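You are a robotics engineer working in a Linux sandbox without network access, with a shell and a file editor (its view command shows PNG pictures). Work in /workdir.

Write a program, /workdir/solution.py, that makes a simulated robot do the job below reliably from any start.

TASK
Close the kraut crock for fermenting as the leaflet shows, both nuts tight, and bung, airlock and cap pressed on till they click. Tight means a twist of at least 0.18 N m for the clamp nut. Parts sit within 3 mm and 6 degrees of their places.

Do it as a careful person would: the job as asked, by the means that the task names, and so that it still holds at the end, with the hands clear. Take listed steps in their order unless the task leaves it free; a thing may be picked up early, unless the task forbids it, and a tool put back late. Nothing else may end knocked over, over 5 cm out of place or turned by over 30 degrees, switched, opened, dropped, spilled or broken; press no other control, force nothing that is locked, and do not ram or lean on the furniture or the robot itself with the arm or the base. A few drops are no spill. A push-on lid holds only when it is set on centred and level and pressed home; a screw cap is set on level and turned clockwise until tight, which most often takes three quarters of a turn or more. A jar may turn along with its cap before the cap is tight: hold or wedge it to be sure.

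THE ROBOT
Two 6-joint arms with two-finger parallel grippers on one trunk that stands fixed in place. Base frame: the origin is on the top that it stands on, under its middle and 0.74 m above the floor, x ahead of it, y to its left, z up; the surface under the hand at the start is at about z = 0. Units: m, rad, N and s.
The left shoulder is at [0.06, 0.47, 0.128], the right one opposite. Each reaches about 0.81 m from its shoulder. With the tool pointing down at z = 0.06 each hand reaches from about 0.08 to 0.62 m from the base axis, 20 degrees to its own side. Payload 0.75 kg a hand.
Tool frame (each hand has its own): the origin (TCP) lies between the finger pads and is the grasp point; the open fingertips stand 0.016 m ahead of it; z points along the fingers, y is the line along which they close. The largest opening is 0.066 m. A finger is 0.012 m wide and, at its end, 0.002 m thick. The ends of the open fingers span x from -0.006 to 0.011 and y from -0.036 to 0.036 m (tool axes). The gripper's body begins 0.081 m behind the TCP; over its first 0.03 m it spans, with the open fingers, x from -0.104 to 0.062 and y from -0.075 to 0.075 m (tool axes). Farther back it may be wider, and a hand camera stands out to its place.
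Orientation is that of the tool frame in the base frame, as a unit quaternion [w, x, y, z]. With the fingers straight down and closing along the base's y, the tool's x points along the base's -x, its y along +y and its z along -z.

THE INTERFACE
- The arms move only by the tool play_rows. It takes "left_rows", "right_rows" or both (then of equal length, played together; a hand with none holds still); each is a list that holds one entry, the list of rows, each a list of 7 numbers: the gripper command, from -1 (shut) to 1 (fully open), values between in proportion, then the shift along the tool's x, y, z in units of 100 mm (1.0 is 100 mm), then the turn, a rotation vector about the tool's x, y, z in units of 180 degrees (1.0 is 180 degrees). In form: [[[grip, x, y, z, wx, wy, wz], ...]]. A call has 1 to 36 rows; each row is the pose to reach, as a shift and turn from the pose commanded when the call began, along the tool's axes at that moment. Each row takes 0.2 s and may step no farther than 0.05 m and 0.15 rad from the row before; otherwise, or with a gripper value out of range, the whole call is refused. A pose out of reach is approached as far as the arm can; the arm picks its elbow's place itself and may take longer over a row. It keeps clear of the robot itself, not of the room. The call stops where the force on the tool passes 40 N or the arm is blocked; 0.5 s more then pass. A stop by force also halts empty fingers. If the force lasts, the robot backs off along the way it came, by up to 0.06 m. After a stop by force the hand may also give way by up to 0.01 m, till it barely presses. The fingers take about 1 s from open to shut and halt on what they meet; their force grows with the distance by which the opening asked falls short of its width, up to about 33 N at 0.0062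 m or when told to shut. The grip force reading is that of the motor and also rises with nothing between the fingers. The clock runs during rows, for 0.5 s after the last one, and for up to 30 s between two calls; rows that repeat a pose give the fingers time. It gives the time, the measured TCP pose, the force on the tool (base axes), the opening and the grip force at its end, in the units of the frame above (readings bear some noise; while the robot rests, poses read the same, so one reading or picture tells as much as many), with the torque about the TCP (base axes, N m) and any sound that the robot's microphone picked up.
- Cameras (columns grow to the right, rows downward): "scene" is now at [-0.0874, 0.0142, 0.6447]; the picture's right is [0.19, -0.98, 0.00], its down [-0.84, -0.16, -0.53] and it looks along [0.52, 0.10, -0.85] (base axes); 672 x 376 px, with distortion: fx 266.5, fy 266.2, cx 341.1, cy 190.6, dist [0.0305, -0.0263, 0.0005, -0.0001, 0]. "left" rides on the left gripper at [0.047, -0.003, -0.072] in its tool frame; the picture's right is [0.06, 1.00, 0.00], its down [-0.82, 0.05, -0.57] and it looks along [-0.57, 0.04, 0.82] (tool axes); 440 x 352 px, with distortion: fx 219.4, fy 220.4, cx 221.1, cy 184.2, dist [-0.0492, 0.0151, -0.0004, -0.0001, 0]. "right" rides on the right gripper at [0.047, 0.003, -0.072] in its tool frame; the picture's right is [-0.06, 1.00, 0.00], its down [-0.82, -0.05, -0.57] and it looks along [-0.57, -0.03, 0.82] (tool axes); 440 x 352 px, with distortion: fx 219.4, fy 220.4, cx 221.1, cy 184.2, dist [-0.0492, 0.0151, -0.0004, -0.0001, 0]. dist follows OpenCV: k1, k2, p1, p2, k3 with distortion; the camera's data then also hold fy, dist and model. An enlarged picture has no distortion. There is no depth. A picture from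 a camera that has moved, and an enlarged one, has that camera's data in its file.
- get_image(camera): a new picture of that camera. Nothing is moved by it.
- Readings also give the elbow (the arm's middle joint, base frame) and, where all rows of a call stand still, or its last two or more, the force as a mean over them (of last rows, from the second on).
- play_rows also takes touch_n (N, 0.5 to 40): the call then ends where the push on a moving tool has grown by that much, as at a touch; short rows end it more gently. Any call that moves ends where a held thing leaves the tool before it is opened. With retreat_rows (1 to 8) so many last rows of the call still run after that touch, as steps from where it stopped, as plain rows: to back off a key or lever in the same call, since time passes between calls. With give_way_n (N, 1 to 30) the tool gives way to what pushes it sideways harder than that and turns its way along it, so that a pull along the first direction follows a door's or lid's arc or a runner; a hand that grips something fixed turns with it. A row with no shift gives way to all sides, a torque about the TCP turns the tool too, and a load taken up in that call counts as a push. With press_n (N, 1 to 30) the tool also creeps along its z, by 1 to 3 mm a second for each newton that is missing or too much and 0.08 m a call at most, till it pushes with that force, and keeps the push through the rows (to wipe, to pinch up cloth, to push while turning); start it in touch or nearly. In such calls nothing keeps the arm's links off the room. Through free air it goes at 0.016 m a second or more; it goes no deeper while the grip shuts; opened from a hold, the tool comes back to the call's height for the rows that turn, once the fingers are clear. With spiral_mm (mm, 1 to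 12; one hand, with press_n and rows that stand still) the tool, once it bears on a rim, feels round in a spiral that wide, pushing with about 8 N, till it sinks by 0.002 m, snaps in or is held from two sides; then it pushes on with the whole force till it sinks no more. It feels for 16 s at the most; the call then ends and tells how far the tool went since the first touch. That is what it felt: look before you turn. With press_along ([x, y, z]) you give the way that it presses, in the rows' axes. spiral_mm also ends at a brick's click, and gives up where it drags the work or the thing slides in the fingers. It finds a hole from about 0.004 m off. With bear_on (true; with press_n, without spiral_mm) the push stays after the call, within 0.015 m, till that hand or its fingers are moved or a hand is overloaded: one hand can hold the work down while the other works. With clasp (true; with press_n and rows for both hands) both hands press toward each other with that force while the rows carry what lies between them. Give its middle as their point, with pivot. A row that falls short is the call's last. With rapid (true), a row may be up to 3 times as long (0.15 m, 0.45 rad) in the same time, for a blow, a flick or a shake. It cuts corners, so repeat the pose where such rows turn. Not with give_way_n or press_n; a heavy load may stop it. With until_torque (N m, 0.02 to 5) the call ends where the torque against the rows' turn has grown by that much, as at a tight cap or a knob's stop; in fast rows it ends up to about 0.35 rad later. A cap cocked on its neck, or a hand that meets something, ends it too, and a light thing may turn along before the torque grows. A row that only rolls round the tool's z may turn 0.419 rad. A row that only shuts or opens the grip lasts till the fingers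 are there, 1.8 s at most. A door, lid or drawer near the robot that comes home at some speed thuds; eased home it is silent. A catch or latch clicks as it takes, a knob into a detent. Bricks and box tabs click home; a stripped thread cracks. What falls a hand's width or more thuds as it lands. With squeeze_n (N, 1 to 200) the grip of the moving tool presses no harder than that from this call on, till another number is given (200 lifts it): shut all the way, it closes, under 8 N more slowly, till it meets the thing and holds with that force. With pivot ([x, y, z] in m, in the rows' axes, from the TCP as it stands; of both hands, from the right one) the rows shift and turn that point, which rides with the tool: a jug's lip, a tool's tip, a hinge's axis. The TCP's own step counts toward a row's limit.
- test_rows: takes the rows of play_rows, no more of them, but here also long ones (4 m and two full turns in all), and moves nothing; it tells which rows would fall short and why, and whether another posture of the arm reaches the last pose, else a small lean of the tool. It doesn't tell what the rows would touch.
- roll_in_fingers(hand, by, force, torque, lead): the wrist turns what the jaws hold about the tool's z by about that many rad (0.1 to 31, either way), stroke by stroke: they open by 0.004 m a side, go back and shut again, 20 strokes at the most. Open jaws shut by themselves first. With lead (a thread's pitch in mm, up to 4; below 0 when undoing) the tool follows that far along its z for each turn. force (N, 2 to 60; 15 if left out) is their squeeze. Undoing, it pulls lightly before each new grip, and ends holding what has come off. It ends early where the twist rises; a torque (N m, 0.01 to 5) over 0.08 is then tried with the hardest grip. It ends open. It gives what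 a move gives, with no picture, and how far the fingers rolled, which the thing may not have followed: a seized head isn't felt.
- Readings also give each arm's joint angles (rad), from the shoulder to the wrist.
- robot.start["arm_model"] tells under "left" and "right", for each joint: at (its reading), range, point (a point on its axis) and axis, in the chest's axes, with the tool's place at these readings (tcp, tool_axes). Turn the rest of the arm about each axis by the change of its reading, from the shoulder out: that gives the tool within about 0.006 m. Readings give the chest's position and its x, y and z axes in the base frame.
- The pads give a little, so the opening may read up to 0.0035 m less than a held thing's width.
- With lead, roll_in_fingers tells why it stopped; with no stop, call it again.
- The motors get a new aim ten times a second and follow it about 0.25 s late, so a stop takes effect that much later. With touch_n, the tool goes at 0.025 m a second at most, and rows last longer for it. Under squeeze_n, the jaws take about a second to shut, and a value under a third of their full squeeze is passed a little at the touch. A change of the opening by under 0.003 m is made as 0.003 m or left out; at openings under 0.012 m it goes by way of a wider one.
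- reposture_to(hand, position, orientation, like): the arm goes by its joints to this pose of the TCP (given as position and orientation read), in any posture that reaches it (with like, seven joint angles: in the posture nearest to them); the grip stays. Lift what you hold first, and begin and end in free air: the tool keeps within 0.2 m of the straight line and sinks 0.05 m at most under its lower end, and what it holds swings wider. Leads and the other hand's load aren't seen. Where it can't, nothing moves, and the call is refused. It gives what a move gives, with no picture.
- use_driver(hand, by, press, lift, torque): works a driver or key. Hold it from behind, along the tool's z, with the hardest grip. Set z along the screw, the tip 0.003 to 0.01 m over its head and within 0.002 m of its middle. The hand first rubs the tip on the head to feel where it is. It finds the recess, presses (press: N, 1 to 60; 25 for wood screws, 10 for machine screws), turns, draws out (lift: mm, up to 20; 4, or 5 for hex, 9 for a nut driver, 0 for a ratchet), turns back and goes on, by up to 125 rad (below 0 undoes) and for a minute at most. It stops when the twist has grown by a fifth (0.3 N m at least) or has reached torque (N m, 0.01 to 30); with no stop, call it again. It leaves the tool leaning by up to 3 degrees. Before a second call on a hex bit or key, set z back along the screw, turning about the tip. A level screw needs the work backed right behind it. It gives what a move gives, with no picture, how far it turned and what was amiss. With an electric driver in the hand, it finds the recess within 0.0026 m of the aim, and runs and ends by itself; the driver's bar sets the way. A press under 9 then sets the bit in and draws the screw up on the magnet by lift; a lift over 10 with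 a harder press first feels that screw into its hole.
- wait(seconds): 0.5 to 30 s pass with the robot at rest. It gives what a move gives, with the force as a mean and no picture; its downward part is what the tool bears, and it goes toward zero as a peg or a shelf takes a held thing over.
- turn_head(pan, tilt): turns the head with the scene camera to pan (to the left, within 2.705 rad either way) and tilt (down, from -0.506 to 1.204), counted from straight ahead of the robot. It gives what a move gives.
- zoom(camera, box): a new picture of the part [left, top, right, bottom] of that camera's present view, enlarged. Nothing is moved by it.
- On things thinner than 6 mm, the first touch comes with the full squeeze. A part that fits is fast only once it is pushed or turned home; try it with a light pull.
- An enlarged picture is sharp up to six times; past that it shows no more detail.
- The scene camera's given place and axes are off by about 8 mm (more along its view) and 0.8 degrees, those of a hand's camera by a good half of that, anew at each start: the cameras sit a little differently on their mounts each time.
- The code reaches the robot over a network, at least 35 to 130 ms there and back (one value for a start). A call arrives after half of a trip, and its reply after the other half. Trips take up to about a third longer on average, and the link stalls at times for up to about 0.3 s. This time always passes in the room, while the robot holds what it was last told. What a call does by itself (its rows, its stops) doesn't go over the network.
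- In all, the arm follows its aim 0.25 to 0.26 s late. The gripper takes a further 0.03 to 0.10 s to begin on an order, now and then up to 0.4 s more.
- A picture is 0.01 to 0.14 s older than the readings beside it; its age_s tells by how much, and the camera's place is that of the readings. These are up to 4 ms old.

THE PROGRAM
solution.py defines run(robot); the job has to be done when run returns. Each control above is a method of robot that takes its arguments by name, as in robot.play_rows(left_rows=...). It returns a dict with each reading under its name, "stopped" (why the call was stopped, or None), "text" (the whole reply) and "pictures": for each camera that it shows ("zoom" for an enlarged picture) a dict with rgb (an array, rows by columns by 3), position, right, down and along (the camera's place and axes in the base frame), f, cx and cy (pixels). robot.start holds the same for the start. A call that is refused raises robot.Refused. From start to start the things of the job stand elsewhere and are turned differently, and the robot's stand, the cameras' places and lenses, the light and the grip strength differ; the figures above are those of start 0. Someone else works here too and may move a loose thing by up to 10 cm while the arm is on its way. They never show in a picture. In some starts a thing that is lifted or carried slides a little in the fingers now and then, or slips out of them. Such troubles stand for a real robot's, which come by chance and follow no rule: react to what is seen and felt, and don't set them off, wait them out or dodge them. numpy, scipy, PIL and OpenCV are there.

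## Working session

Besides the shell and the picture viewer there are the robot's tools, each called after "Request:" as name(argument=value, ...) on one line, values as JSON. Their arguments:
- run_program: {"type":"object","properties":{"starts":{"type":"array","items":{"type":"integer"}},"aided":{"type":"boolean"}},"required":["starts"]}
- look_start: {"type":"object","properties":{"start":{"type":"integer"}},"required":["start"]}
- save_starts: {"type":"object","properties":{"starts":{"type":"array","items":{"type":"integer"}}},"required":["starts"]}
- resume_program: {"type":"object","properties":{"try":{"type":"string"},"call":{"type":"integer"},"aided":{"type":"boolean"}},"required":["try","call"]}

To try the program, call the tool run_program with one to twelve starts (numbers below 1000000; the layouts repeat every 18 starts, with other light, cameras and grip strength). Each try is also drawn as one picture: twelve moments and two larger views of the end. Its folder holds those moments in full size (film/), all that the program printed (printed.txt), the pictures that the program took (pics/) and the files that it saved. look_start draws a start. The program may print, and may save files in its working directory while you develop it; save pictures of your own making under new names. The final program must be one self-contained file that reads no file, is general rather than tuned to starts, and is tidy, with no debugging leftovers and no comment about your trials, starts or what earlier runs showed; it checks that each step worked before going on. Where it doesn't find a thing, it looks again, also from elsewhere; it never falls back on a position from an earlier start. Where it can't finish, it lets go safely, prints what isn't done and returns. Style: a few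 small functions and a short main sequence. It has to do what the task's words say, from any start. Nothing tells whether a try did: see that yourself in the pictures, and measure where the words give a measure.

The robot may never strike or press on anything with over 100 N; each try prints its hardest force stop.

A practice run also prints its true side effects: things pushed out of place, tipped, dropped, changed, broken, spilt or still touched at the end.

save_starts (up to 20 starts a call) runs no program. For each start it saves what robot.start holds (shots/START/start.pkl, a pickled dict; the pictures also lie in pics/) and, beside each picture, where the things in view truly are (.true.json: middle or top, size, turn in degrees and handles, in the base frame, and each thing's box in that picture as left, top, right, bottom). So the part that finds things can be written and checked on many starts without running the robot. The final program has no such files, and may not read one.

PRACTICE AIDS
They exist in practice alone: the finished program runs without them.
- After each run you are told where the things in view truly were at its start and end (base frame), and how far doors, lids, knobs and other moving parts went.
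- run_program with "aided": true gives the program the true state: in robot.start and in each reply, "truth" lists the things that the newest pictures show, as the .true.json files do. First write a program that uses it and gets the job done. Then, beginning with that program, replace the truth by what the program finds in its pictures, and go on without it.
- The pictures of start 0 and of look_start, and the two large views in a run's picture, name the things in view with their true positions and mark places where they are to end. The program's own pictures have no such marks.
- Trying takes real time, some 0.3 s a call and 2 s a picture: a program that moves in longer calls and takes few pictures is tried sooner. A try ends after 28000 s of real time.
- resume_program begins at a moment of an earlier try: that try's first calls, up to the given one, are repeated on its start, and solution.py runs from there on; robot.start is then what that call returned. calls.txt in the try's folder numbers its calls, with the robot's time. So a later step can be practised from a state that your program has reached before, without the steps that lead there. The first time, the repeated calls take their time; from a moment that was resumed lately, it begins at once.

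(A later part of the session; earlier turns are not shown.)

View /workdir/runs/055_start214/film.png

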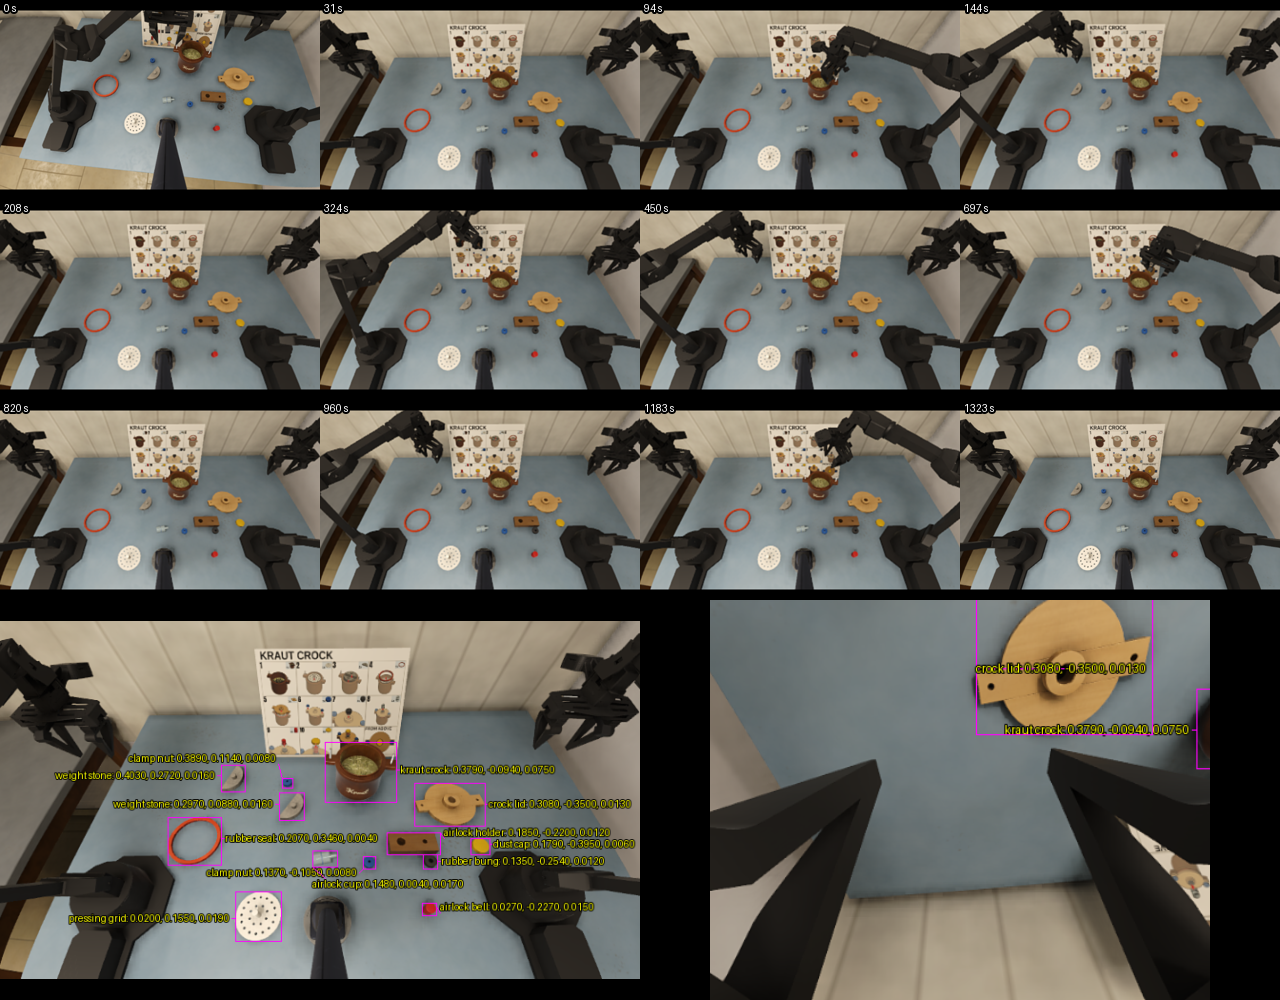

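View /workdir/runs/055_start207/film.png

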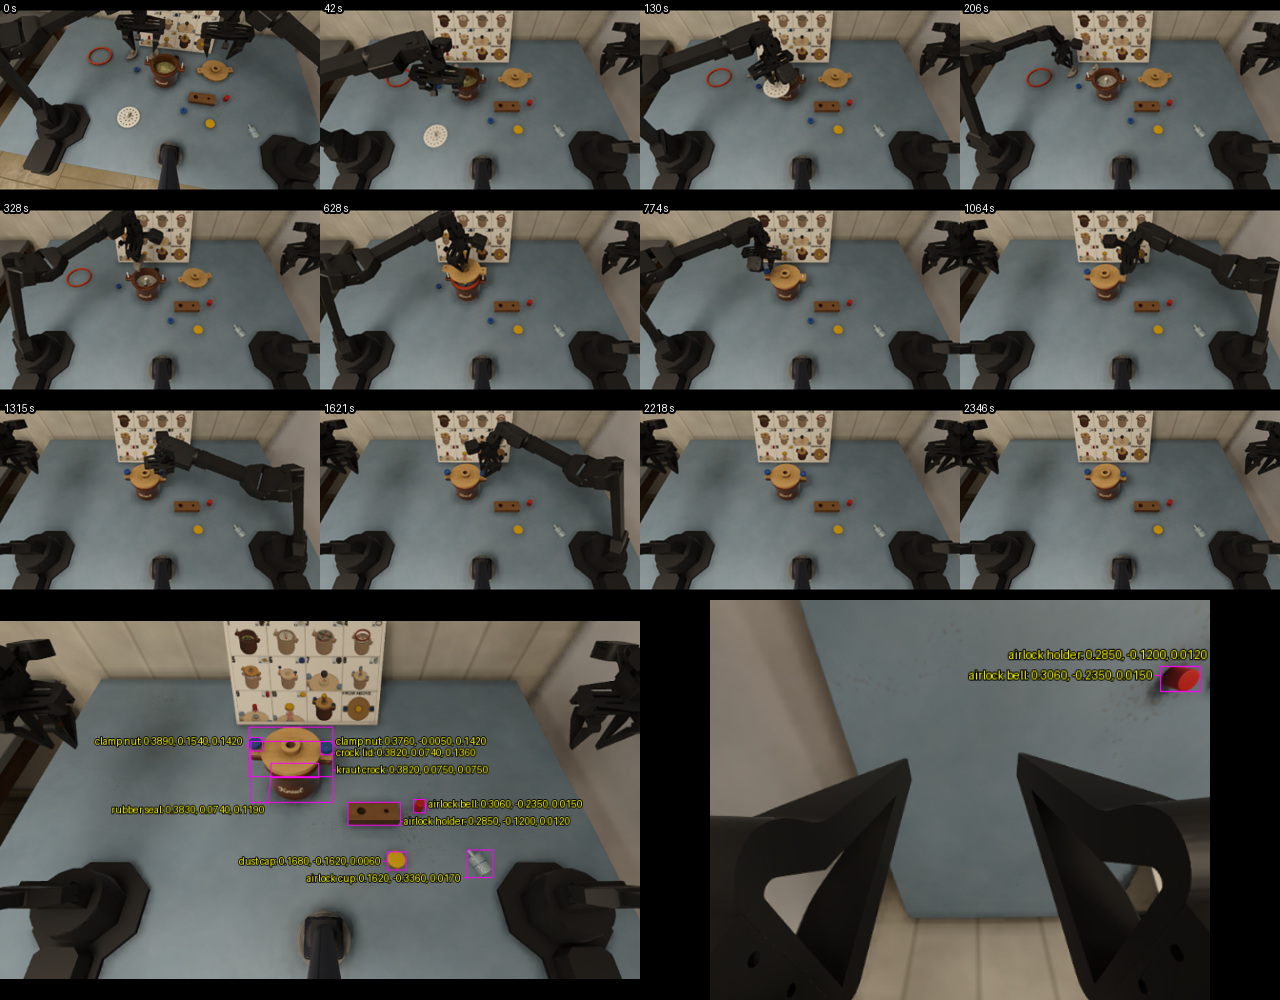

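```bash
cd /workdir && cat src/d_parts.py
```

```text
# ---------------------------------------------------------------- the parts and where they are

# Colour against the table's: log red/green, log blue/green, log brightness; then the tolerance of each.
COLOURS = {
    'crock': (0.47, -0.47, -0.80, 0.20, 0.22, 0.35), 'holder': (0.44, -0.55, -0.50, 0.12, 0.15, 0.35),
    'lid': (0.35, -0.52, -0.05, 0.12, 0.16, 0.35), 'grid': (0.13, -0.12, 0.45, 0.09, 0.09, 0.32),
    'stone': (0.14, -0.14, -0.10, 0.09, 0.09, 0.50), 'seal': (0.95, -0.45, -0.55, 0.40, 0.22, 0.60),
    'nut': (-0.42, 0.42, -0.45, 0.27, 0.25, 0.60), 'bung': (0.13, -0.07, -0.95, 0.16, 0.16, 0.50),
    'cup': (0.05, -0.075, 0.27, 0.05, 0.05, 0.25), 'bell': (1.30, -0.15, -0.65, 0.40, 0.20, 0.55),
    'cap': (0.33, -1.50, -0.25, 0.22, 0.60, 0.50),
}
TABLE = (0, 0, -0.2, 0.07, 0.07, 0.45)
CELL = 0.003
AREA = np.dstack(np.meshgrid(np.arange(-0.1, 0.7, CELL), np.arange(-0.58, 0.7, CELL), indexing='ij'))
OPEN_TABLE = (norm(AREA) > 0.075) & ((AREA[..., 0] > 0.08) | (abs(AREA[..., 1]) < 0.36))
LID_TOP = 0.1347
LYING = {'cup': 16.5, 'bell': 10.75, 'nut': 13.95, 'bung': 13.3}


@dataclass(eq=False)
class Part:
    """Its pose is None while it is held or not found. In the hand, it was gripped as planned and lies as in_hand."""
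    kind: str
    pose: np.ndarray = None
    in_hand: np.ndarray = None
    planned: np.ndarray = None
    not_at: tuple = ()
    at_crock: bool = False
    sunk: bool = False
    jammed: bool = False
    fitted: bool = False
    misses: int = 0
    lifts: int = 0
    turns: float = 0

    @property
    def shape(self):
        return SUNK_STONE if self.sunk else SHAPES[self.kind]

    @property
    def least_quality(self):
        """The fit from which it counts as seen; the clear cup shows few edges."""
        return 0.39 if self.kind == 'cup' else 0.53

    def forget(self):
        self.not_at, self.pose, self.sunk, self.fitted = (*self.not_at, self.middle), None, False, False

    @property
    def body(self):
        return self.shape, self.pose

    @property
    def middle(self):
        return apply(self.pose, self.shape.middle)

    def stand_at(self, middle):
        self.pose = frame(middle, (0, 0, np.arctan2(self.pose[1, 0], self.pose[0, 0]))) @ frame(-self.shape.middle)

    def rests(self, position, step=5):
        """The ways in which it can lie on the table with its middle over a position, in groups."""
        middle = self.shape.middle
        turns = spin('z', np.arange(0, 180 if self.kind in ('crock', 'lid') else 360, step) * DEG)
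        ways = [(np.eye(4)[None] if self.kind not in ('crock', 'holder', 'lid', 'stone') else turns, middle[2])]
        if self.kind in LYING:
            ways.append((turns[::2] @ spin('y', np.pi / 2), LYING[self.kind] * MM))
        return [frame((*position[:2], height)) @ turned @ frame(-middle) for turned, height in ways]


def askew(pose):
    """A pose, and the same tipped over a little in many ways."""
    return [pose @ frame(turn=(x * DEG, y * DEG, 0)) for x, y in itertools.product((0, -5, 5, -11, 11, -18, 18), repeat=2)]


def best_turn(picture, bodies, widest):
    """The turn about the first body's axis at which lugs, ears and nuts fit best; the round middle is left out."""
    shape, axis = bodies[0]
    turns = axis @ spin('z', np.arange(-widest, widest + 1, 3) * DEG) @ inv(axis)
    return turns[search(picture.with_hidden([(DRUM, axis @ up(2 * shape.middle[2]))]),
                        [[(shape, turn @ pose) for shape, pose in bodies] for turn in turns], 6)[0]]


def locate(picture, part, groups, reach, sigma):
    """The best fit of a part from groups of poses, and its quality. What lies on its side is tried end for end."""
    tried = [measure_one(picture, part.shape, poses, reach, sigma) for poses in groups]
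    pose = max(tried, key=lambda found: found[1])[0]
    if 1 < tilt(pose) < 2.1:
        waist = np.array([0, 0, 0.0384]) if part.kind == 'cup' else part.shape.middle
        swapped = pose @ frame(waist) @ spin('y', np.pi) @ frame(-waist)
        tried.append(measure_one(picture, part.shape, [swapped], reach, sigma))
    elif part.kind in ('crock', 'lid'):
        tried.append(measure_one(picture, part.shape, [best_turn(picture, [(part.shape, pose)], 90) @ pose], 0.004, sigma))
    return max(tried, key=lambda found: found[1])


def tints(picture):
    """Each pixel's colour against that of the table round it, as in COLOURS."""
    r, g, b = np.log(cv2.GaussianBlur(picture.rgb.astype(np.float32), (0, 0), 0.8) + 10).transpose(2, 0, 1)
    colour = np.dstack([r - g, b - g, (r + g + b) / 3])
    ground = picture.on_level(np.dstack(np.meshgrid(*map(np.arange, picture.size))), 0)
    bare = (norm((ground[..., :2] - (0.25, 0.05)) / (0.35, 0.55)) < 1) & (picture.screen > 8)
    if not bare.any():
        return colour * np.nan
    usual = np.median(colour[bare], 0)
    table = (abs(colour - usual) < (0.06, 0.06, 0.4)).all(2).astype(np.float32)[..., None]
    near = cv2.blur(np.dstack([(colour - usual) * table, table]), (91, 91))
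    return colour - usual - near[..., :3] / (near[..., 3:] + 0.02)


def coloured(picture, part):
    """The pixels that have the part's colour, in light or shade."""
    colour = np.array(COLOURS[part.kind])
    return (abs(tints(picture) - colour[:3]) < colour[3:] * (1.3, 1.3, 3)).all(2)


def has_colour(picture, part, pose):
    """Whether the part's colour shows where it would be in a pose."""
    alike = coloured(picture, part)[picture.depths([(part.shape, pose)]) < np.minimum(picture.screen + 0.004, 8)]
    return alike.sum() > 0.4 * len(alike) + 30


def from_above(pictures, colour, height):
    """Map over AREA of where the pictures show a colour, and of where they see at all."""
    points = np.dstack([AREA, AREA[..., 0] * 0 + height])
    alike, seen = np.zeros((2, *AREA.shape[:2]), np.float32)
    for picture in pictures:
        if picture.tints is None:
            picture.tints = tints(picture)
        uv = picture.pixels(np.eye(4), points)[0]
        shown = (sample(picture.screen, uv) > 8) & ((uv > 0) & (uv < picture.size)).all(2)
        alike += shown * sample((abs(picture.tints - colour[:3]) < colour[3:]).all(2).astype(np.float32), uv)
        seen += shown
    return alike / np.maximum(seen, 1), seen > 0


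def sightings(part, pictures):
    """Places where a patch of the part's colour and size lies on the table, the likeliest first."""
    shape = part.shape
    alike, seen = from_above(pictures, COLOURS[part.kind], shape.middle[2])
    other = np.maximum(alike, seen - from_above(pictures, TABLE, shape.middle[2])[0])
    span = int(shape.radius * 1.5 / CELL) + 5
    r = np.hypot(*np.mgrid[-span:span + 1, -span:span + 1]) * CELL / (shape.radius + CELL)
    ring = (r > 1.15) & (r <= r[0, span])
    area = shape.area / (3 if part.kind == 'cup' else 1)
    score = np.minimum(cv2.filter2D(alike, -1, (r < 1) * (1 - 0.3 * r * r)) * CELL ** 2 / area, 1.2)
    score *= np.maximum(0, 1 - 1.3 * cv2.filter2D(other, -1, ring / ring.sum())) ** 2 * OPEN_TABLE
    for _ in range(3):
        if score.max() < 0.12:
            return
        distance = norm(AREA - AREA[np.unravel_index(score.argmax(), score.shape)])
        score[distance < max(shape.radius, 0.03)] = 0
        yield np.r_[np.average(AREA[distance < shape.radius], 0, alike[distance < shape.radius] + 1e-6), shape.middle[2]]


PUSH_FITS = {'bung': 1, 'cup': 2, 'cap': 3}


class Bench:
    """All that is known about the things on the table."""

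    def __init__(self, head, arms):
        self.head, self.arms, self.ear = head, arms, arms[0].ear
        kinds = 'leaflet crock holder lid grid seal stone stone cap bell nut nut bung cup'
        self.parts = [Part(kind) for kind in kinds.split()]
        self.crock = self.named('crock')[0]

    def named(self, *kinds):
        return [part for kind in kinds for part in self.parts if part.kind == kind]

    def known(self, but=()):
        return [part for part in self.parts if part.pose is not None and part not in but]

    def bodies(self, but=()):
        bases = [(ARM_BASE, frame(apply(nudge(arm.errors[6:12]), arm.shoulder) * (1, 1, 0))) for arm in self.arms]
        return [(POST, np.eye(4)), *bases, *[part.body for part in self.known(but)]]

    def assembly(self, but=None):
        """The crock and the parts that show on it."""
        hidden = [but] + self.named('grid', 'stone') * self.named('lid')[0].fitted
        return [self.crock] + [part for part in self.parts if part.fitted and part not in hidden]

    def loose(self):
        return [part for part in self.parts if not part.fitted and part.kind in HANDLES]

    def clicked(self, part):
        """Whether a push fit and all those beneath it were heard going home."""
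        return self.ear.fits >= PUSH_FITS[part.kind]

    def move_crock(self, motion):
        for part in self.known(self.named('leaflet')):
            if part.middle[2] > 0.06:
                part.pose = motion @ part.pose

    def find_leaflet(self, doubt):
        """The leaflet stands somewhere at the back, facing the robot; doubt is that of the table's height in mm."""
        picture, leaflet = self.head.whole(), self.named('leaflet')[0]
        picture.hide_behind(self.bodies([leaflet]), 2)
        groups = [[frame((x, y, 0), (0, 0, yaw * DEG)) for y in (0, -0.15, 0.15) for yaw in range(-105, -74, 3)]
                  for x in (0.58, 0.65, 0.72)]
        pose, quality = locate(picture, leaflet, groups, 0.1, spread([60, 60, doubt], [doubt / 8, doubt / 8, 5]))
        if quality > 0.5:
            leaflet.pose = pose

    def identify(self, part, camera, position, doubt):
        """Looks closely at a position, and takes the part's pose from there if its outline fits."""
        picture = camera.close_up(position, part.shape.radius + 0.015)
        if camera in self.arms:
            camera.masked(picture)
        picture.hide_behind(self.bodies([part]), 2)
        sigma = spread([30, 30, doubt], [doubt / 8, doubt / 8, 6])
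        pose, quality = locate(picture, part, part.rests(position), 0.012 + part.shape.radius / 4, sigma)
        uv = picture.pixels(pose, part.shape.cloud)[0]
        if quality > part.least_quality and ((uv > 0) & (uv < picture.size)).all(1).mean() > 0.7:
            part.pose, part.at_crock = pose, False
            return True
        return False

    def spot(self, camera, parts, doubt=2.0, pictures=None):
        """Looks for those of the parts that have no pose. Only a hand gives a place that proved wrong a second look."""
        missing = [part for part in parts if part.pose is None and part.kind in COLOURS]
        if missing:
            pictures = pictures or camera.overview()
            for picture in pictures:
                picture.hide_behind(self.bodies())
        for part in missing:
            places = [place for place in sightings(part, pictures)
                      if sum(norm(place - wrong) < 0.02 for wrong in part.not_at) <= (camera in self.arms)]
            if any(self.identify(part, camera, place, doubt) for place in places):
                for picture in pictures:
                    picture.hide_behind([part.body])

    def crock_motion(self, picture, parts, reach, widest):
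        """How the crock has slid and turned (by up to some degrees) in a picture, and the fit's quality."""
        def slid(motion, reach):
            poses, quality = measure(picture, [[(part.shape, motion @ part.pose) for part in parts]],
                                     motion @ self.crock.pose @ up(0.13), reach,
                                     spread([reach / MM, reach / MM, 0.05], [0.005, 0.005, 3]))
            return poses[0] @ inv(self.crock.pose), quality

        motion, quality = slid(np.eye(4), reach)
        turn = best_turn(picture, [(part.shape, motion @ part.pose) for part in parts], widest) if widest else np.eye(4)
        return (motion, quality) if turn[0, 0] > 0.9999 else max((motion, quality), slid(turn @ motion, 0.006), key=lambda f: f[1])

    def follow_crock(self):
        """Measures the crock, with all that is on it, from the head, unless a loose lid hides it; searches if it has moved."""
        if any(lid.at_crock and not lid.fitted for lid in self.named('lid')):
            return
        for reach in (0.012, 0.11, 0.012):
            picture = self.head.close_up(apply(self.crock.pose, np.array([0, 0, 0.1])), 0.09 + reach)
            motion, quality = self.crock_motion(picture, self.assembly(), reach, 90)
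            if quality > 0.5 or reach > 0.1:
                self.move_crock(motion)
            if quality > 0.5 and reach < 0.1:
                return
        raise Trouble('the crock is not to be seen')

    def find_on_crock(self, part, seat):
        """Looks from the head for a part in or near its seat, across it, or where its colour shows on the lid."""
        picture, (lid,) = self.head.close_up(apply(self.crock.pose, np.array([0, 0, 0.14])), 0.11), self.named('lid')
        picture.hide_behind([other.body for other in self.assembly(but=part)], 1)
        searches = [([seat.pose], 0), (askew(seat.pose @ up(0.004)), 0)]
        if lid.fitted:
            top = apply(seat.on.pose, seat.on.shape.cloud)[:, 2].max()
            on_lid = picture.depths([lid.body]) < np.minimum(picture.screen + 0.003, 8)
            patch = cv2.blur(np.float32(coloured(picture, part) & on_lid), (15, 15))
            spot = picture.on_level(np.array(cv2.minMaxLoc(patch)[3], float), LID_TOP + part.shape.middle[2])
            searches += [(up(top) @ poses, 0.15 * (part.kind == 'bell')) for poses in part.rests(seat.pose[:3, 3])[1:]]
            searches += [(up(LID_TOP) @ poses, 0) for poses in part.rests(spot)] * int(patch.max() > 0.7)
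        best = 0.6 if part.kind == 'stone' else 0.4
        for poses, bonus in searches:
            pose, quality = locate(picture, part, [poses], 0.012, spread([8, 8, 1], [2, 2, 5]))
            if quality * (1 + bonus) > best and (part.kind == 'cup' or has_colour(picture, part, pose)):
                part.pose, best = pose, quality * (1 + bonus)

    def refresh(self):
        """Forgets loose parts where the head sees bare table (but not the clear cup), and looks for the missing."""
        pictures = self.head.overview()
        bare = from_above(pictures, TABLE, 0.005)[0]
        for part in self.loose():
            if part.pose is not None and part.middle[2] < 0.06 and part.kind != 'cup':
                i, j = np.rint((apply(part.pose, part.shape.cloud)[:, :2] - AREA[0, 0]) / CELL).astype(int).T
                if bare[i.clip(0, len(bare) - 1), j.clip(0, bare.shape[1] - 1)].mean() > 0.8:
                    part.pose = None
        self.spot(self.head, self.loose(), pictures=pictures)

    def level(self):
        """Corrects the head camera's height and tilt so that the large things stand upright on z = 0."""
        rows = [np.eye(3, 4) / (0.015, 0.014, 0.014, 1)]
        for part in self.known(self.named('leaflet')):
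            rows.append(np.r_[1, part.middle[:2], part.pose[2, 3]] * part.shape.radius / 0.06 / MM)
            rows.append(np.c_[np.eye(2, 3, 1), -part.pose[:2, 2]] * part.shape.radius / 0.1 / (0.4 * DEG))
        height, along_x, along_y = least_squares(lambda p: np.vstack(rows) @ np.r_[p, -1], np.zeros(3), loss='soft_l1').x
        correction = frame((0, 0, -height), (-along_y, along_x, 0))
        self.head.correction = correction @ self.head.correction
        for part in self.known():
            eye, middle = self.head.viewpoint[:3, 3], apply(correction, part.middle)
            part.stand_at(eye + (middle - eye) * (part.shape.middle[2] - eye[2]) / (middle[2] - eye[2]))

    def take_stock(self):
        """Levels the head camera by the large things, then looks for the rest."""
        large = self.named('crock', 'holder', 'lid', 'grid')
        self.find_leaflet(12)
        self.spot(self.head, large, doubt=12)
        self.level()
        for part in large:
            if part.pose is not None:
                self.identify(part, self.head, part.middle, 6)
        self.level()
        self.find_leaflet(3)
        self.spot(self.head, self.parts)
```

```bash
cd /workdir && cat src/c_vision.py
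```

```text
# ---------------------------------------------------------------- fitting shapes to pictures

def camera_pose(shot):
    axes = Rotation.from_matrix(np.array([shot['right'], shot['down'], shot['along']]).T)
    return frame(shot['position'], axes.as_rotvec())


class Picture:
    def __init__(self, shot, pose):
        self.pose, self.rgb = pose, shot['rgb']
        self.f, self.centre = shot['f'], np.array([shot['cx'], shot['cy']])
        self.size = np.array(self.rgb.shape[1::-1])
        lab = cv2.cvtColor(self.rgb.astype(np.float32) / 255, cv2.COLOR_RGB2Lab)
        self.lab = cv2.GaussianBlur(lab, (0, 0), 0.6) * np.float32([1, 1.5, 1.5])
        self.screen, self.tints = np.full(self.rgb.shape[:2], 9, np.float32), None

    def pixels(self, pose, points):
        seen = apply(inv(self.pose) @ pose, points)
        return self.centre + self.f * seen[..., :2] / np.maximum(seen[..., 2:], 0.005), seen[..., 2]

    def on_level(self, pixels, height):
        rays = np.concatenate([(pixels - self.centre) / self.f, np.ones_like(pixels[..., :1])], -1) @ self.pose[:3, :3].T
        return self.pose[:3, 3] + rays * (height - self.pose[2, 3]) / np.minimum(rays[..., 2:], -0.01)

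    def depths(self, bodies):
        """Depth map of (shape, pose) pairs."""
        depth, outlines, ranges = np.full_like(self.screen, 9), [np.zeros((0, 4, 2))], [[]]
        for shape, pose in bodies:
            eye = (inv(pose) @ self.pose)[:3, 3]
            uv, z = self.pixels(pose, shape.quads[(shape.normals * (eye - shape.quads[:, 0])).sum(1) > 0])
            shown = (z.min(1) > 0.005) & (uv.max(1) > 0).all(1) & (uv.min(1) < self.size).all(1)
            outlines.append(uv[shown])
            ranges.append(z[shown].mean(1))
        outlines, ranges = np.rint(np.vstack(outlines) * 8).astype(np.int32), np.concatenate(ranges)
        for i in np.argsort(-ranges):
            cv2.fillConvexPoly(depth, outlines[i], ranges[i], 8, 3)
        return depth

    def hide_behind(self, bodies, margin=4):
        self.screen = np.minimum(self.screen, cv2.erode(self.depths(bodies), np.ones((2 * margin + 1,) * 2)))

    def with_hidden(self, bodies):
        """A copy in which what lies behind the bodies is left out."""
        picture = copy.copy(self)
        picture.hide_behind(bodies, 2)
        return picture

    def visible(self, shape, pose, depth):
        """Indices of the shape's edges that should show."""
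        front = (shape.sides * ((inv(pose) @ self.pose)[:3, 3] - shape.points)[:, None]).sum(2) > 0
        uv, z = self.pixels(pose, shape.points)
        edge = (front[:, 0] != front[:, 1]) | (shape.sharp & front.all(1))
        i = np.flatnonzero(edge & (z > 0.01) & (uv > 4).all(1) & (uv < self.size - 5).all(1))
        u, v = np.rint(uv[i]).astype(int).T
        return i[z[i] < np.minimum(cv2.dilate(depth, np.ones((3, 3))), self.screen)[v, u] + 0.004]

    def edges(self, shape, pose, i):
        """Middles, directions and weights (by length) of edges in the picture."""
        uv = self.pixels(pose, shape.points[i])[0]
        along = (self.pixels(pose, shape.points[i] + shape.along[i] / 10)[0] - uv) * 10
        return uv, unit(along), np.minimum(norm(along) / 5, 2)

    def match(self, shape, pose, i, reach):
        """For each edge: the best step in the picture within reach pixels, its normal, weight and strength."""
        uv, along, length = self.edges(shape, pose, i)
        if not len(i):
            return uv, along, length, length
        across, offsets = along[:, ::-1] * (1, -1), np.arange(-2 * reach - 3, 2 * reach + 4) / 2
        profile = sum(sample(self.lab, (uv + k * along)[:, None] + offsets[:, None] * across[:, None])
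                      for k in (-1.5, 0, 1.5)) / 3
        steps = norm(profile[:, 2:] - profile[:, :-2])
        a, b, c, offsets = steps[:, :-2], steps[:, 1:-1], steps[:, 2:], offsets[2:-2]
        peaks = b * (b > a) * (b >= c)
        best = np.arange(len(i)), np.argmax(peaks * np.exp(-(offsets / reach) ** 2), 1)
        offset = offsets[best[1]] + np.clip((a - c) / np.minimum(a - 2 * b + c, -1e-6), -1, 1)[best] / 4
        return uv + offset[:, None] * across, across, length, peaks[best] ** 2 / (peaks[best] ** 2 + 25)


def sample(image, uv):
    return cv2.remap(image, uv.astype(np.float32), None, cv2.INTER_LINEAR, borderMode=cv2.BORDER_REPLICATE)


@dataclass
class Fit:
    x: np.ndarray
    covariance: np.ndarray
    matched: np.ndarray
    expected: np.ndarray

    def quality(self, bodies=slice(None)):
        """Share of the visible edges that were found."""
        return self.matched[bodies].sum() / max(self.expected[bodies].sum(), 10)


def fit(pictures, scene, sigma, reaches=(8, 5, 3, 2, 2), start=None):
    """Finds the x (prior: 0 +- sigma) for which scene(x), one list of (shape, pose) a picture, fits best."""
    x = np.zeros(len(sigma)) if start is None else start
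    for reach in reaches:
        found = []
        for picture, bodies in zip(pictures, scene(x)):
            depth = picture.depths(bodies)
            for shape, pose in bodies:
                i = picture.visible(shape, pose, depth)
                found.append((picture, i, *picture.match(shape, pose, i, reach)))

        def misfit(y):
            return np.concatenate([((picture.pixels(pose, shape.points[i])[0] - uv) * across).sum(1)
                                   for (shape, pose), (picture, i, uv, across, *_)
                                   in zip(itertools.chain(*scene(y)), found)])

        length, strength = (np.concatenate([f[k] for f in found]) for k in (4, 5))
        before = misfit(x)
        slopes = np.stack([(misfit(x + step / 1000) - before) * 1000 for step in np.diag(sigma)], 1)
        after = before
        for scale in np.maximum(0.35, reach / 3 * 0.75 ** np.arange(8)):
            weight = length * strength / (1 + (after / scale) ** 2) ** 2 / (1 + scale ** 2)
            covariance = inv(slopes.T @ (weight[:, None] * slopes) + np.eye(len(x)))
            step = -covariance @ (slopes.T @ (weight * before) + x / sigma)
            after = before + slopes @ step
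        x = x + step * sigma
    body = np.repeat(np.arange(len(found)), [len(f[1]) for f in found])
    matched, expected = (np.bincount(body, length * hit, len(found)) for hit in ((abs(after) < 1) & (strength > 0.2), 1))
    return Fit(x, covariance * np.outer(sigma, sigma), matched, expected)


def search(picture, scenes, reach):
    """Slides each list of (shape, pose) up to reach pixels across the picture; gives the best one's index and shift."""
    step = max(1.0, reach / 14)
    lab = cv2.GaussianBlur(picture.lab, (0, 0), step * 0.7)
    gx, gy = (cv2.Sobel(lab, -1, *d) * step for d in ((1, 0), (0, 1)))
    steps = np.array([norm(gx * np.sin(a) - gy * np.cos(a)) for a in np.arange(12) * np.pi / 12])
    steps = (steps - np.roll(steps, 6, 0)) / (steps + 30) * (picture.screen > 0.12)
    steps = np.pad(steps, [(0, 0)] + [(int(reach) + 2,) * 2] * 2)
    offsets = np.arange(-reach, reach + 0.1, step)
    shifts, scores = np.stack(np.meshgrid(offsets, offsets), -1).reshape(-1, 1, 2), []
    for bodies in scenes:
        depth = picture.depths(bodies)
        edges = [picture.edges(shape, pose, picture.visible(shape, pose, depth)) for shape, pose in bodies]
        uv, along, length = (np.concatenate(column) for column in zip(*edges))
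        some = slice(None, None, len(uv) // 400 + 1)
        u, v = np.rint(uv[some] + shifts + int(reach) + 2).astype(int).transpose(2, 0, 1)
        bins = np.rint(np.arctan2(along[some, 1], along[some, 0]) * 12 / np.pi).astype(int) % 12
        scores.append(steps[bins, v, u] @ length[some] / (length[some].sum() + 10))
    best, shift = np.unravel_index(np.argmax(scores), np.shape(scores))
    return best, shifts[shift, 0]


def measure(picture, scenes, basis, reach, sigma):
    """Fits the likeliest list of (shape, pose) as one body that lies up to reach metres aside.

    It shifts along and turns about the axes of basis. Gives the new poses and the fit's quality.
    """
    def fitted(bodies, start):
        def scene(x):
            return [[(shape, basis @ nudge(x) @ inv(basis) @ pose) for shape, pose in bodies]]

        result = fit([picture], scene, sigma, (10, 8, 5, 3, 2, 2) if start.any() else (6, 4, 3, 2, 2), start)
        return [pose for _, pose in scene(result.x)[0]], result.quality()

    uv, distance = picture.pixels(basis, np.eye(4, 3, -1) * MM)
    best, shift = search(picture, scenes, reach * picture.f / distance[0])
    slopes = (uv[1:] - uv[0]).T / MM * sigma[:3]
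    start = np.r_[sigma[:3] * (shift @ inv(slopes @ slopes.T + np.eye(2)) @ slopes), 0, 0, 0]
    return max(fitted(scenes[0], np.zeros(6)), fitted(scenes[best], start), key=lambda found: found[1])


def measure_one(picture, shape, poses, reach, sigma, basis=None):
    basis = frame(apply(poses[0], shape.middle)) if basis is None else basis
    (pose,), quality = measure(picture, [[(shape, pose)] for pose in poses], basis, reach, sigma)
    return pose, quality


class Camera:
    """Subclasses give lens (a whole picture), viewpoint and shoot(box)."""

    def whole(self):
        return self.shoot([0, 0, *self.lens.size.tolist()])

    def close_up(self, point, radius):
        x, y, z = apply(inv(self.viewpoint), point)
        z, size = max(z, 0.01), self.lens.size
        height = np.clip(2.4 * self.lens.f * max(radius, 0.04) / z + 8, size[1] / 6, size[1])
        half = size * height / size[1] / 2
        centre = np.clip(self.lens.centre + self.lens.f * np.array([x, y]) / z, half, size - half)
        return self.shoot(np.r_[centre - half, centre + half].round(1).tolist())


class Head(Camera):
    def __init__(self, robot):
        self.robot, self.correction = robot, np.eye(4)
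        robot.turn_head(pan=0.0, tilt=1.0)
        shot = robot.get_image(camera='scene')['pictures']['scene']
        self.lens = Picture(shot, camera_pose(shot))

    @property
    def viewpoint(self):
        return self.correction @ self.lens.pose

    def shoot(self, box):
        shot = self.robot.zoom(camera='scene', box=box)['pictures']['zoom']
        return Picture(shot, self.correction @ camera_pose(shot))

    def overview(self):
        return [self.shoot((np.tile(self.lens.size, 2) * (x, y, x + 0.54, y + 0.54)).round().tolist())
                for x in (0.0, 0.46) for y in (0.08, 0.46)]
```

```bash
cd /workdir && cat src/g_handling.py
```

```text
# ---------------------------------------------------------------- picking up and putting down

CLEAR_VIEW = 50


def holds(arm, part):
    return 0.55 < arm.opening / MM / HANDLES[part.kind].width < 1.3


def measure_load(arm, picture=None):
    """Measures how the held part sits in the fingers."""
    part, pads = arm.load, arm.tool @ frame(PAD)
    if not holds(arm, part):
        raise Trouble(f'the {part.kind} has slipped out')
    picture = picture or arm.masked(arm.close_up(apply(arm.tool @ part.in_hand, part.shape.middle), part.shape.radius))
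    fits = [(0.4, part.in_hand)]
    for angles, reach, sway, doubt in (([0], 0.005, 0.3, 0), ([0, -4, 4, -8, 8], 0.004, 1, 0.08), ([0, *range(-78, 79, 12)], 0.012, 1, 0.18)):
        if max(quality for quality, _ in fits) < 0.9 - doubt:
            poses = [pads @ spin('y', angle * DEG) @ frame(-PAD) @ part.in_hand for angle in angles]
            pose, quality = measure_one(picture, part.shape, poses, reach, spread([3, 0.5, 3], sway * np.array([1.5, 4, 3])), pads)
            fits.append((quality - doubt, inv(arm.tool) @ pose))
        if part.kind == 'bung' or part.sunk:
            break
    part.in_hand = max(fits, key=lambda found: found[0])[1]


def park(bench, arms):
    for arm in arms:
        if abs(arm.q - parking(arm)).max() > 0.1:
            travel(bench, arm, parking(arm))
            arm.anchor(arm.aim)
        arm.trim = np.eye(4)


def approach(bench, arm, pose, opening):
    """Takes one empty hand to a pose, with the other out of the way."""
    park(bench, [other for other in bench.arms if other is not arm])
    arm.open(opening * MM)
    travel(bench, arm, arm.joints_for(pose))


def reach_over(bench, tools, handle, touched, hover):
    """Takes an empty hand over the best of some tool poses. Gives the arm and the indices of that pose."""
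    target, terrain = Target(touched[0].pose[None], hover, bench.head.viewpoint[:3, 3]), Terrain(bench.bodies(touched))
    costs = np.array([target.costs(arm, tools, terrain, handle) for arm in bench.arms])
    side, turn, lean = cheapest(costs, f'reach the {touched[0].kind}')
    approach(bench, bench.arms[side], up(hover + 0.01) @ tools[turn, lean], CLEAR_VIEW)
    return bench.arms[side], turn, lean


def confirm(bench, arm, part):
    """Measures a part from the hand above it, and tells whether it lies as the grip was planned for."""
    picture = arm.masked(arm.close_up(part.middle, part.shape.radius + 0.015))
    picture.hide_behind(bench.bodies([part]), 2)
    expected, on_table = part.pose, part.middle[2] < 0.06
    sigma = spread([10, 10, 2], [0.5, 0.5, 5] if on_table else [3, 3, 5])
    pose, quality = locate(picture, part, [[expected]], 0.012, sigma)
    if quality < 0.75:
        other, rival = locate(picture, part, part.rests(part.middle) if on_table else [askew(expected)], 0.018, sigma)
        pose, quality = (other, rival) if rival > quality + 0.1 else (pose, quality)
    if quality < (part.least_quality if on_table else 0.4):
        part.forget()
        bench.spot(arm, [part])
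        raise Trouble(f'the {part.kind} is not where it was')
    part.pose = nearest_twin(part.kind, pose, expected)
    return misfit(part, pose, expected)[2] < 15


def pick(bench, part, move):
    """Lifts a part, unless a close look calls for another plan. Tells which."""
    arm, handle = move.arm, HANDLES[part.kind]
    approach(bench, arm, up(HOVER) @ part.pose @ move.grasp, CLEAR_VIEW if part.sunk else handle.opening)
    if not confirm(bench, arm, part):
        return False
    arm.open(handle.opening * MM)
    goal = up(-1.5 * MM * min(part.misses, 2)) @ part.pose @ move.grasp
    arm.line(up(0.025) @ goal)
    arm.line(up(0.005) @ goal)
    arm.come_down(goal, 1.0)
    arm.relax([SHOULDER])
    arm.close(handle.force)
    if abs(arm.opening / MM - handle.width) > 2 + part.misses / 2:
        part.misses += 1
        raise Trouble(f'missed the {part.kind}')
    aside = apply(inv(arm.tool) @ goal, PAD)[1]
    part.in_hand, part.planned = frame((0, -aside, 0)) @ inv(arm.tool) @ part.pose, inv(move.grasp)
    part.pose, part.not_at, part.misses, arm.load = None, (), 0, part
    part.fitted = part.sunk = part.jammed = False
    part.lifts += 1
    arm.line(up(HOVER) @ arm.tool)
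    measure_load(arm)
    return True


def carry(bench, arm, target):
    """Takes the held part over the target; gives the index of the pose chosen there."""
    part, terrain = arm.load, Terrain(bench.bodies())
    as_planned = all(np.less(misfit(part, part.in_hand, part.planned), (5, 5, 7)))
    tools = target.poses @ inv(np.array([part.in_hand, part.planned][:1 + as_planned]))[:, None]
    costs = target.costs(arm, tools, terrain, HANDLES[part.kind]) + 50 * np.arange(len(tools))[:, None]
    best = cheapest(costs, f'set the {part.kind} down as it is held')
    travel(bench, arm, arm.joints_for(up(target.hover) @ tools[best]))
    return best[1]


def let_go(arm, relax=True):
    if relax:
        arm.relax()
    part, arm.load = arm.load, None
    part.pose = arm.tool @ part.in_hand
    arm.open(HANDLES[part.kind].opening * MM)
    arm.line(up(HOVER) @ arm.tool)


def put_down(bench, arm, target):
    part = arm.load
    part.at_crock = part.sunk = False
    pose = target.poses[carry(bench, arm, target)]
    measure_load(arm)
    arm.line(up(0.008) @ pose @ inv(part.in_hand))
    arm.come_down(up(0.003) @ pose @ inv(part.in_hand), 1.5)
    arm.lower(0.006)
    let_go(arm)
    part.pose = pose


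def make_room(bench, part):
    """Sets aside the nearest of the loose parts that keep the hands from a part."""
    others = [other for other in bench.loose() if other is not part and other.pose is not None]
    others.sort(key=lambda other: norm(other.middle - part.middle) - other.shape.radius)
    for other in others[:3] * int(Planner(bench, part, others[:3]).can_pick()):
        for move, _ in itertools.islice(Planner(bench, other).table_moves(), 60):
            if move.cost < 20 and norm(move.target.poses[0, :3, 3] - part.middle) > 0.15:
                if pick(bench, other, move):
                    put_down(bench, move.arm, move.target)
                return
    part.forget()
    raise Trouble(f'no way to grip the {part.kind} where it seems to be')


def fetch(bench, part, target):
    """Gets the part into a hand that can take it to the target; one that seems hard to grip gets a close look first."""
    if tilt(part.pose) > 1 and Planner(bench, part).picking.min() > 8:
        tools = frame(part.middle + (0, 0, 0.07)) @ ROUND[:, None] @ spin('y', np.radians(range(140, 221, 10)))
        confirm(bench, reach_over(bench, tools, HANDLES[part.kind], [part], 0.01)[0], part)
    for _ in range(7):
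        planner = Planner(bench, part)
        if not planner.can_pick():
            make_room(bench, part)
            continue
        move = planner.first_move(target)
        if pick(bench, part, move):
            if move.target is target:
                return move.arm
            put_down(bench, move.arm, move.target)
    raise Trouble(f'no grip found for the {part.kind}')


def empty_hand(bench, arm):
    """Draws a hand back after trouble, and sets what it still holds on the table."""
    part = arm.load
    if part:
        arm.close(HANDLES[part.kind].force)
    if part and not holds(arm, part):
        arm.load = None
    if not arm.load and arm.grip == -1:
        arm.open(arm.opening + 0.008)
    if arm.tool[2, 3] < 0.24:
        arm.follow(np.linspace(arm.q, raised(arm, arm.q, arm.tool[2, 3] + 0.05, (0, 0)), 6))
    if arm.load:
        put_down(bench, arm, Planner(bench, part).spot_for_load(arm))


def clear_hands(bench):
    for arm in bench.arms:
        if arm.load or arm.troubled:
            empty_hand(bench, arm)
        arm.troubled = False
    park(bench, bench.arms)
```

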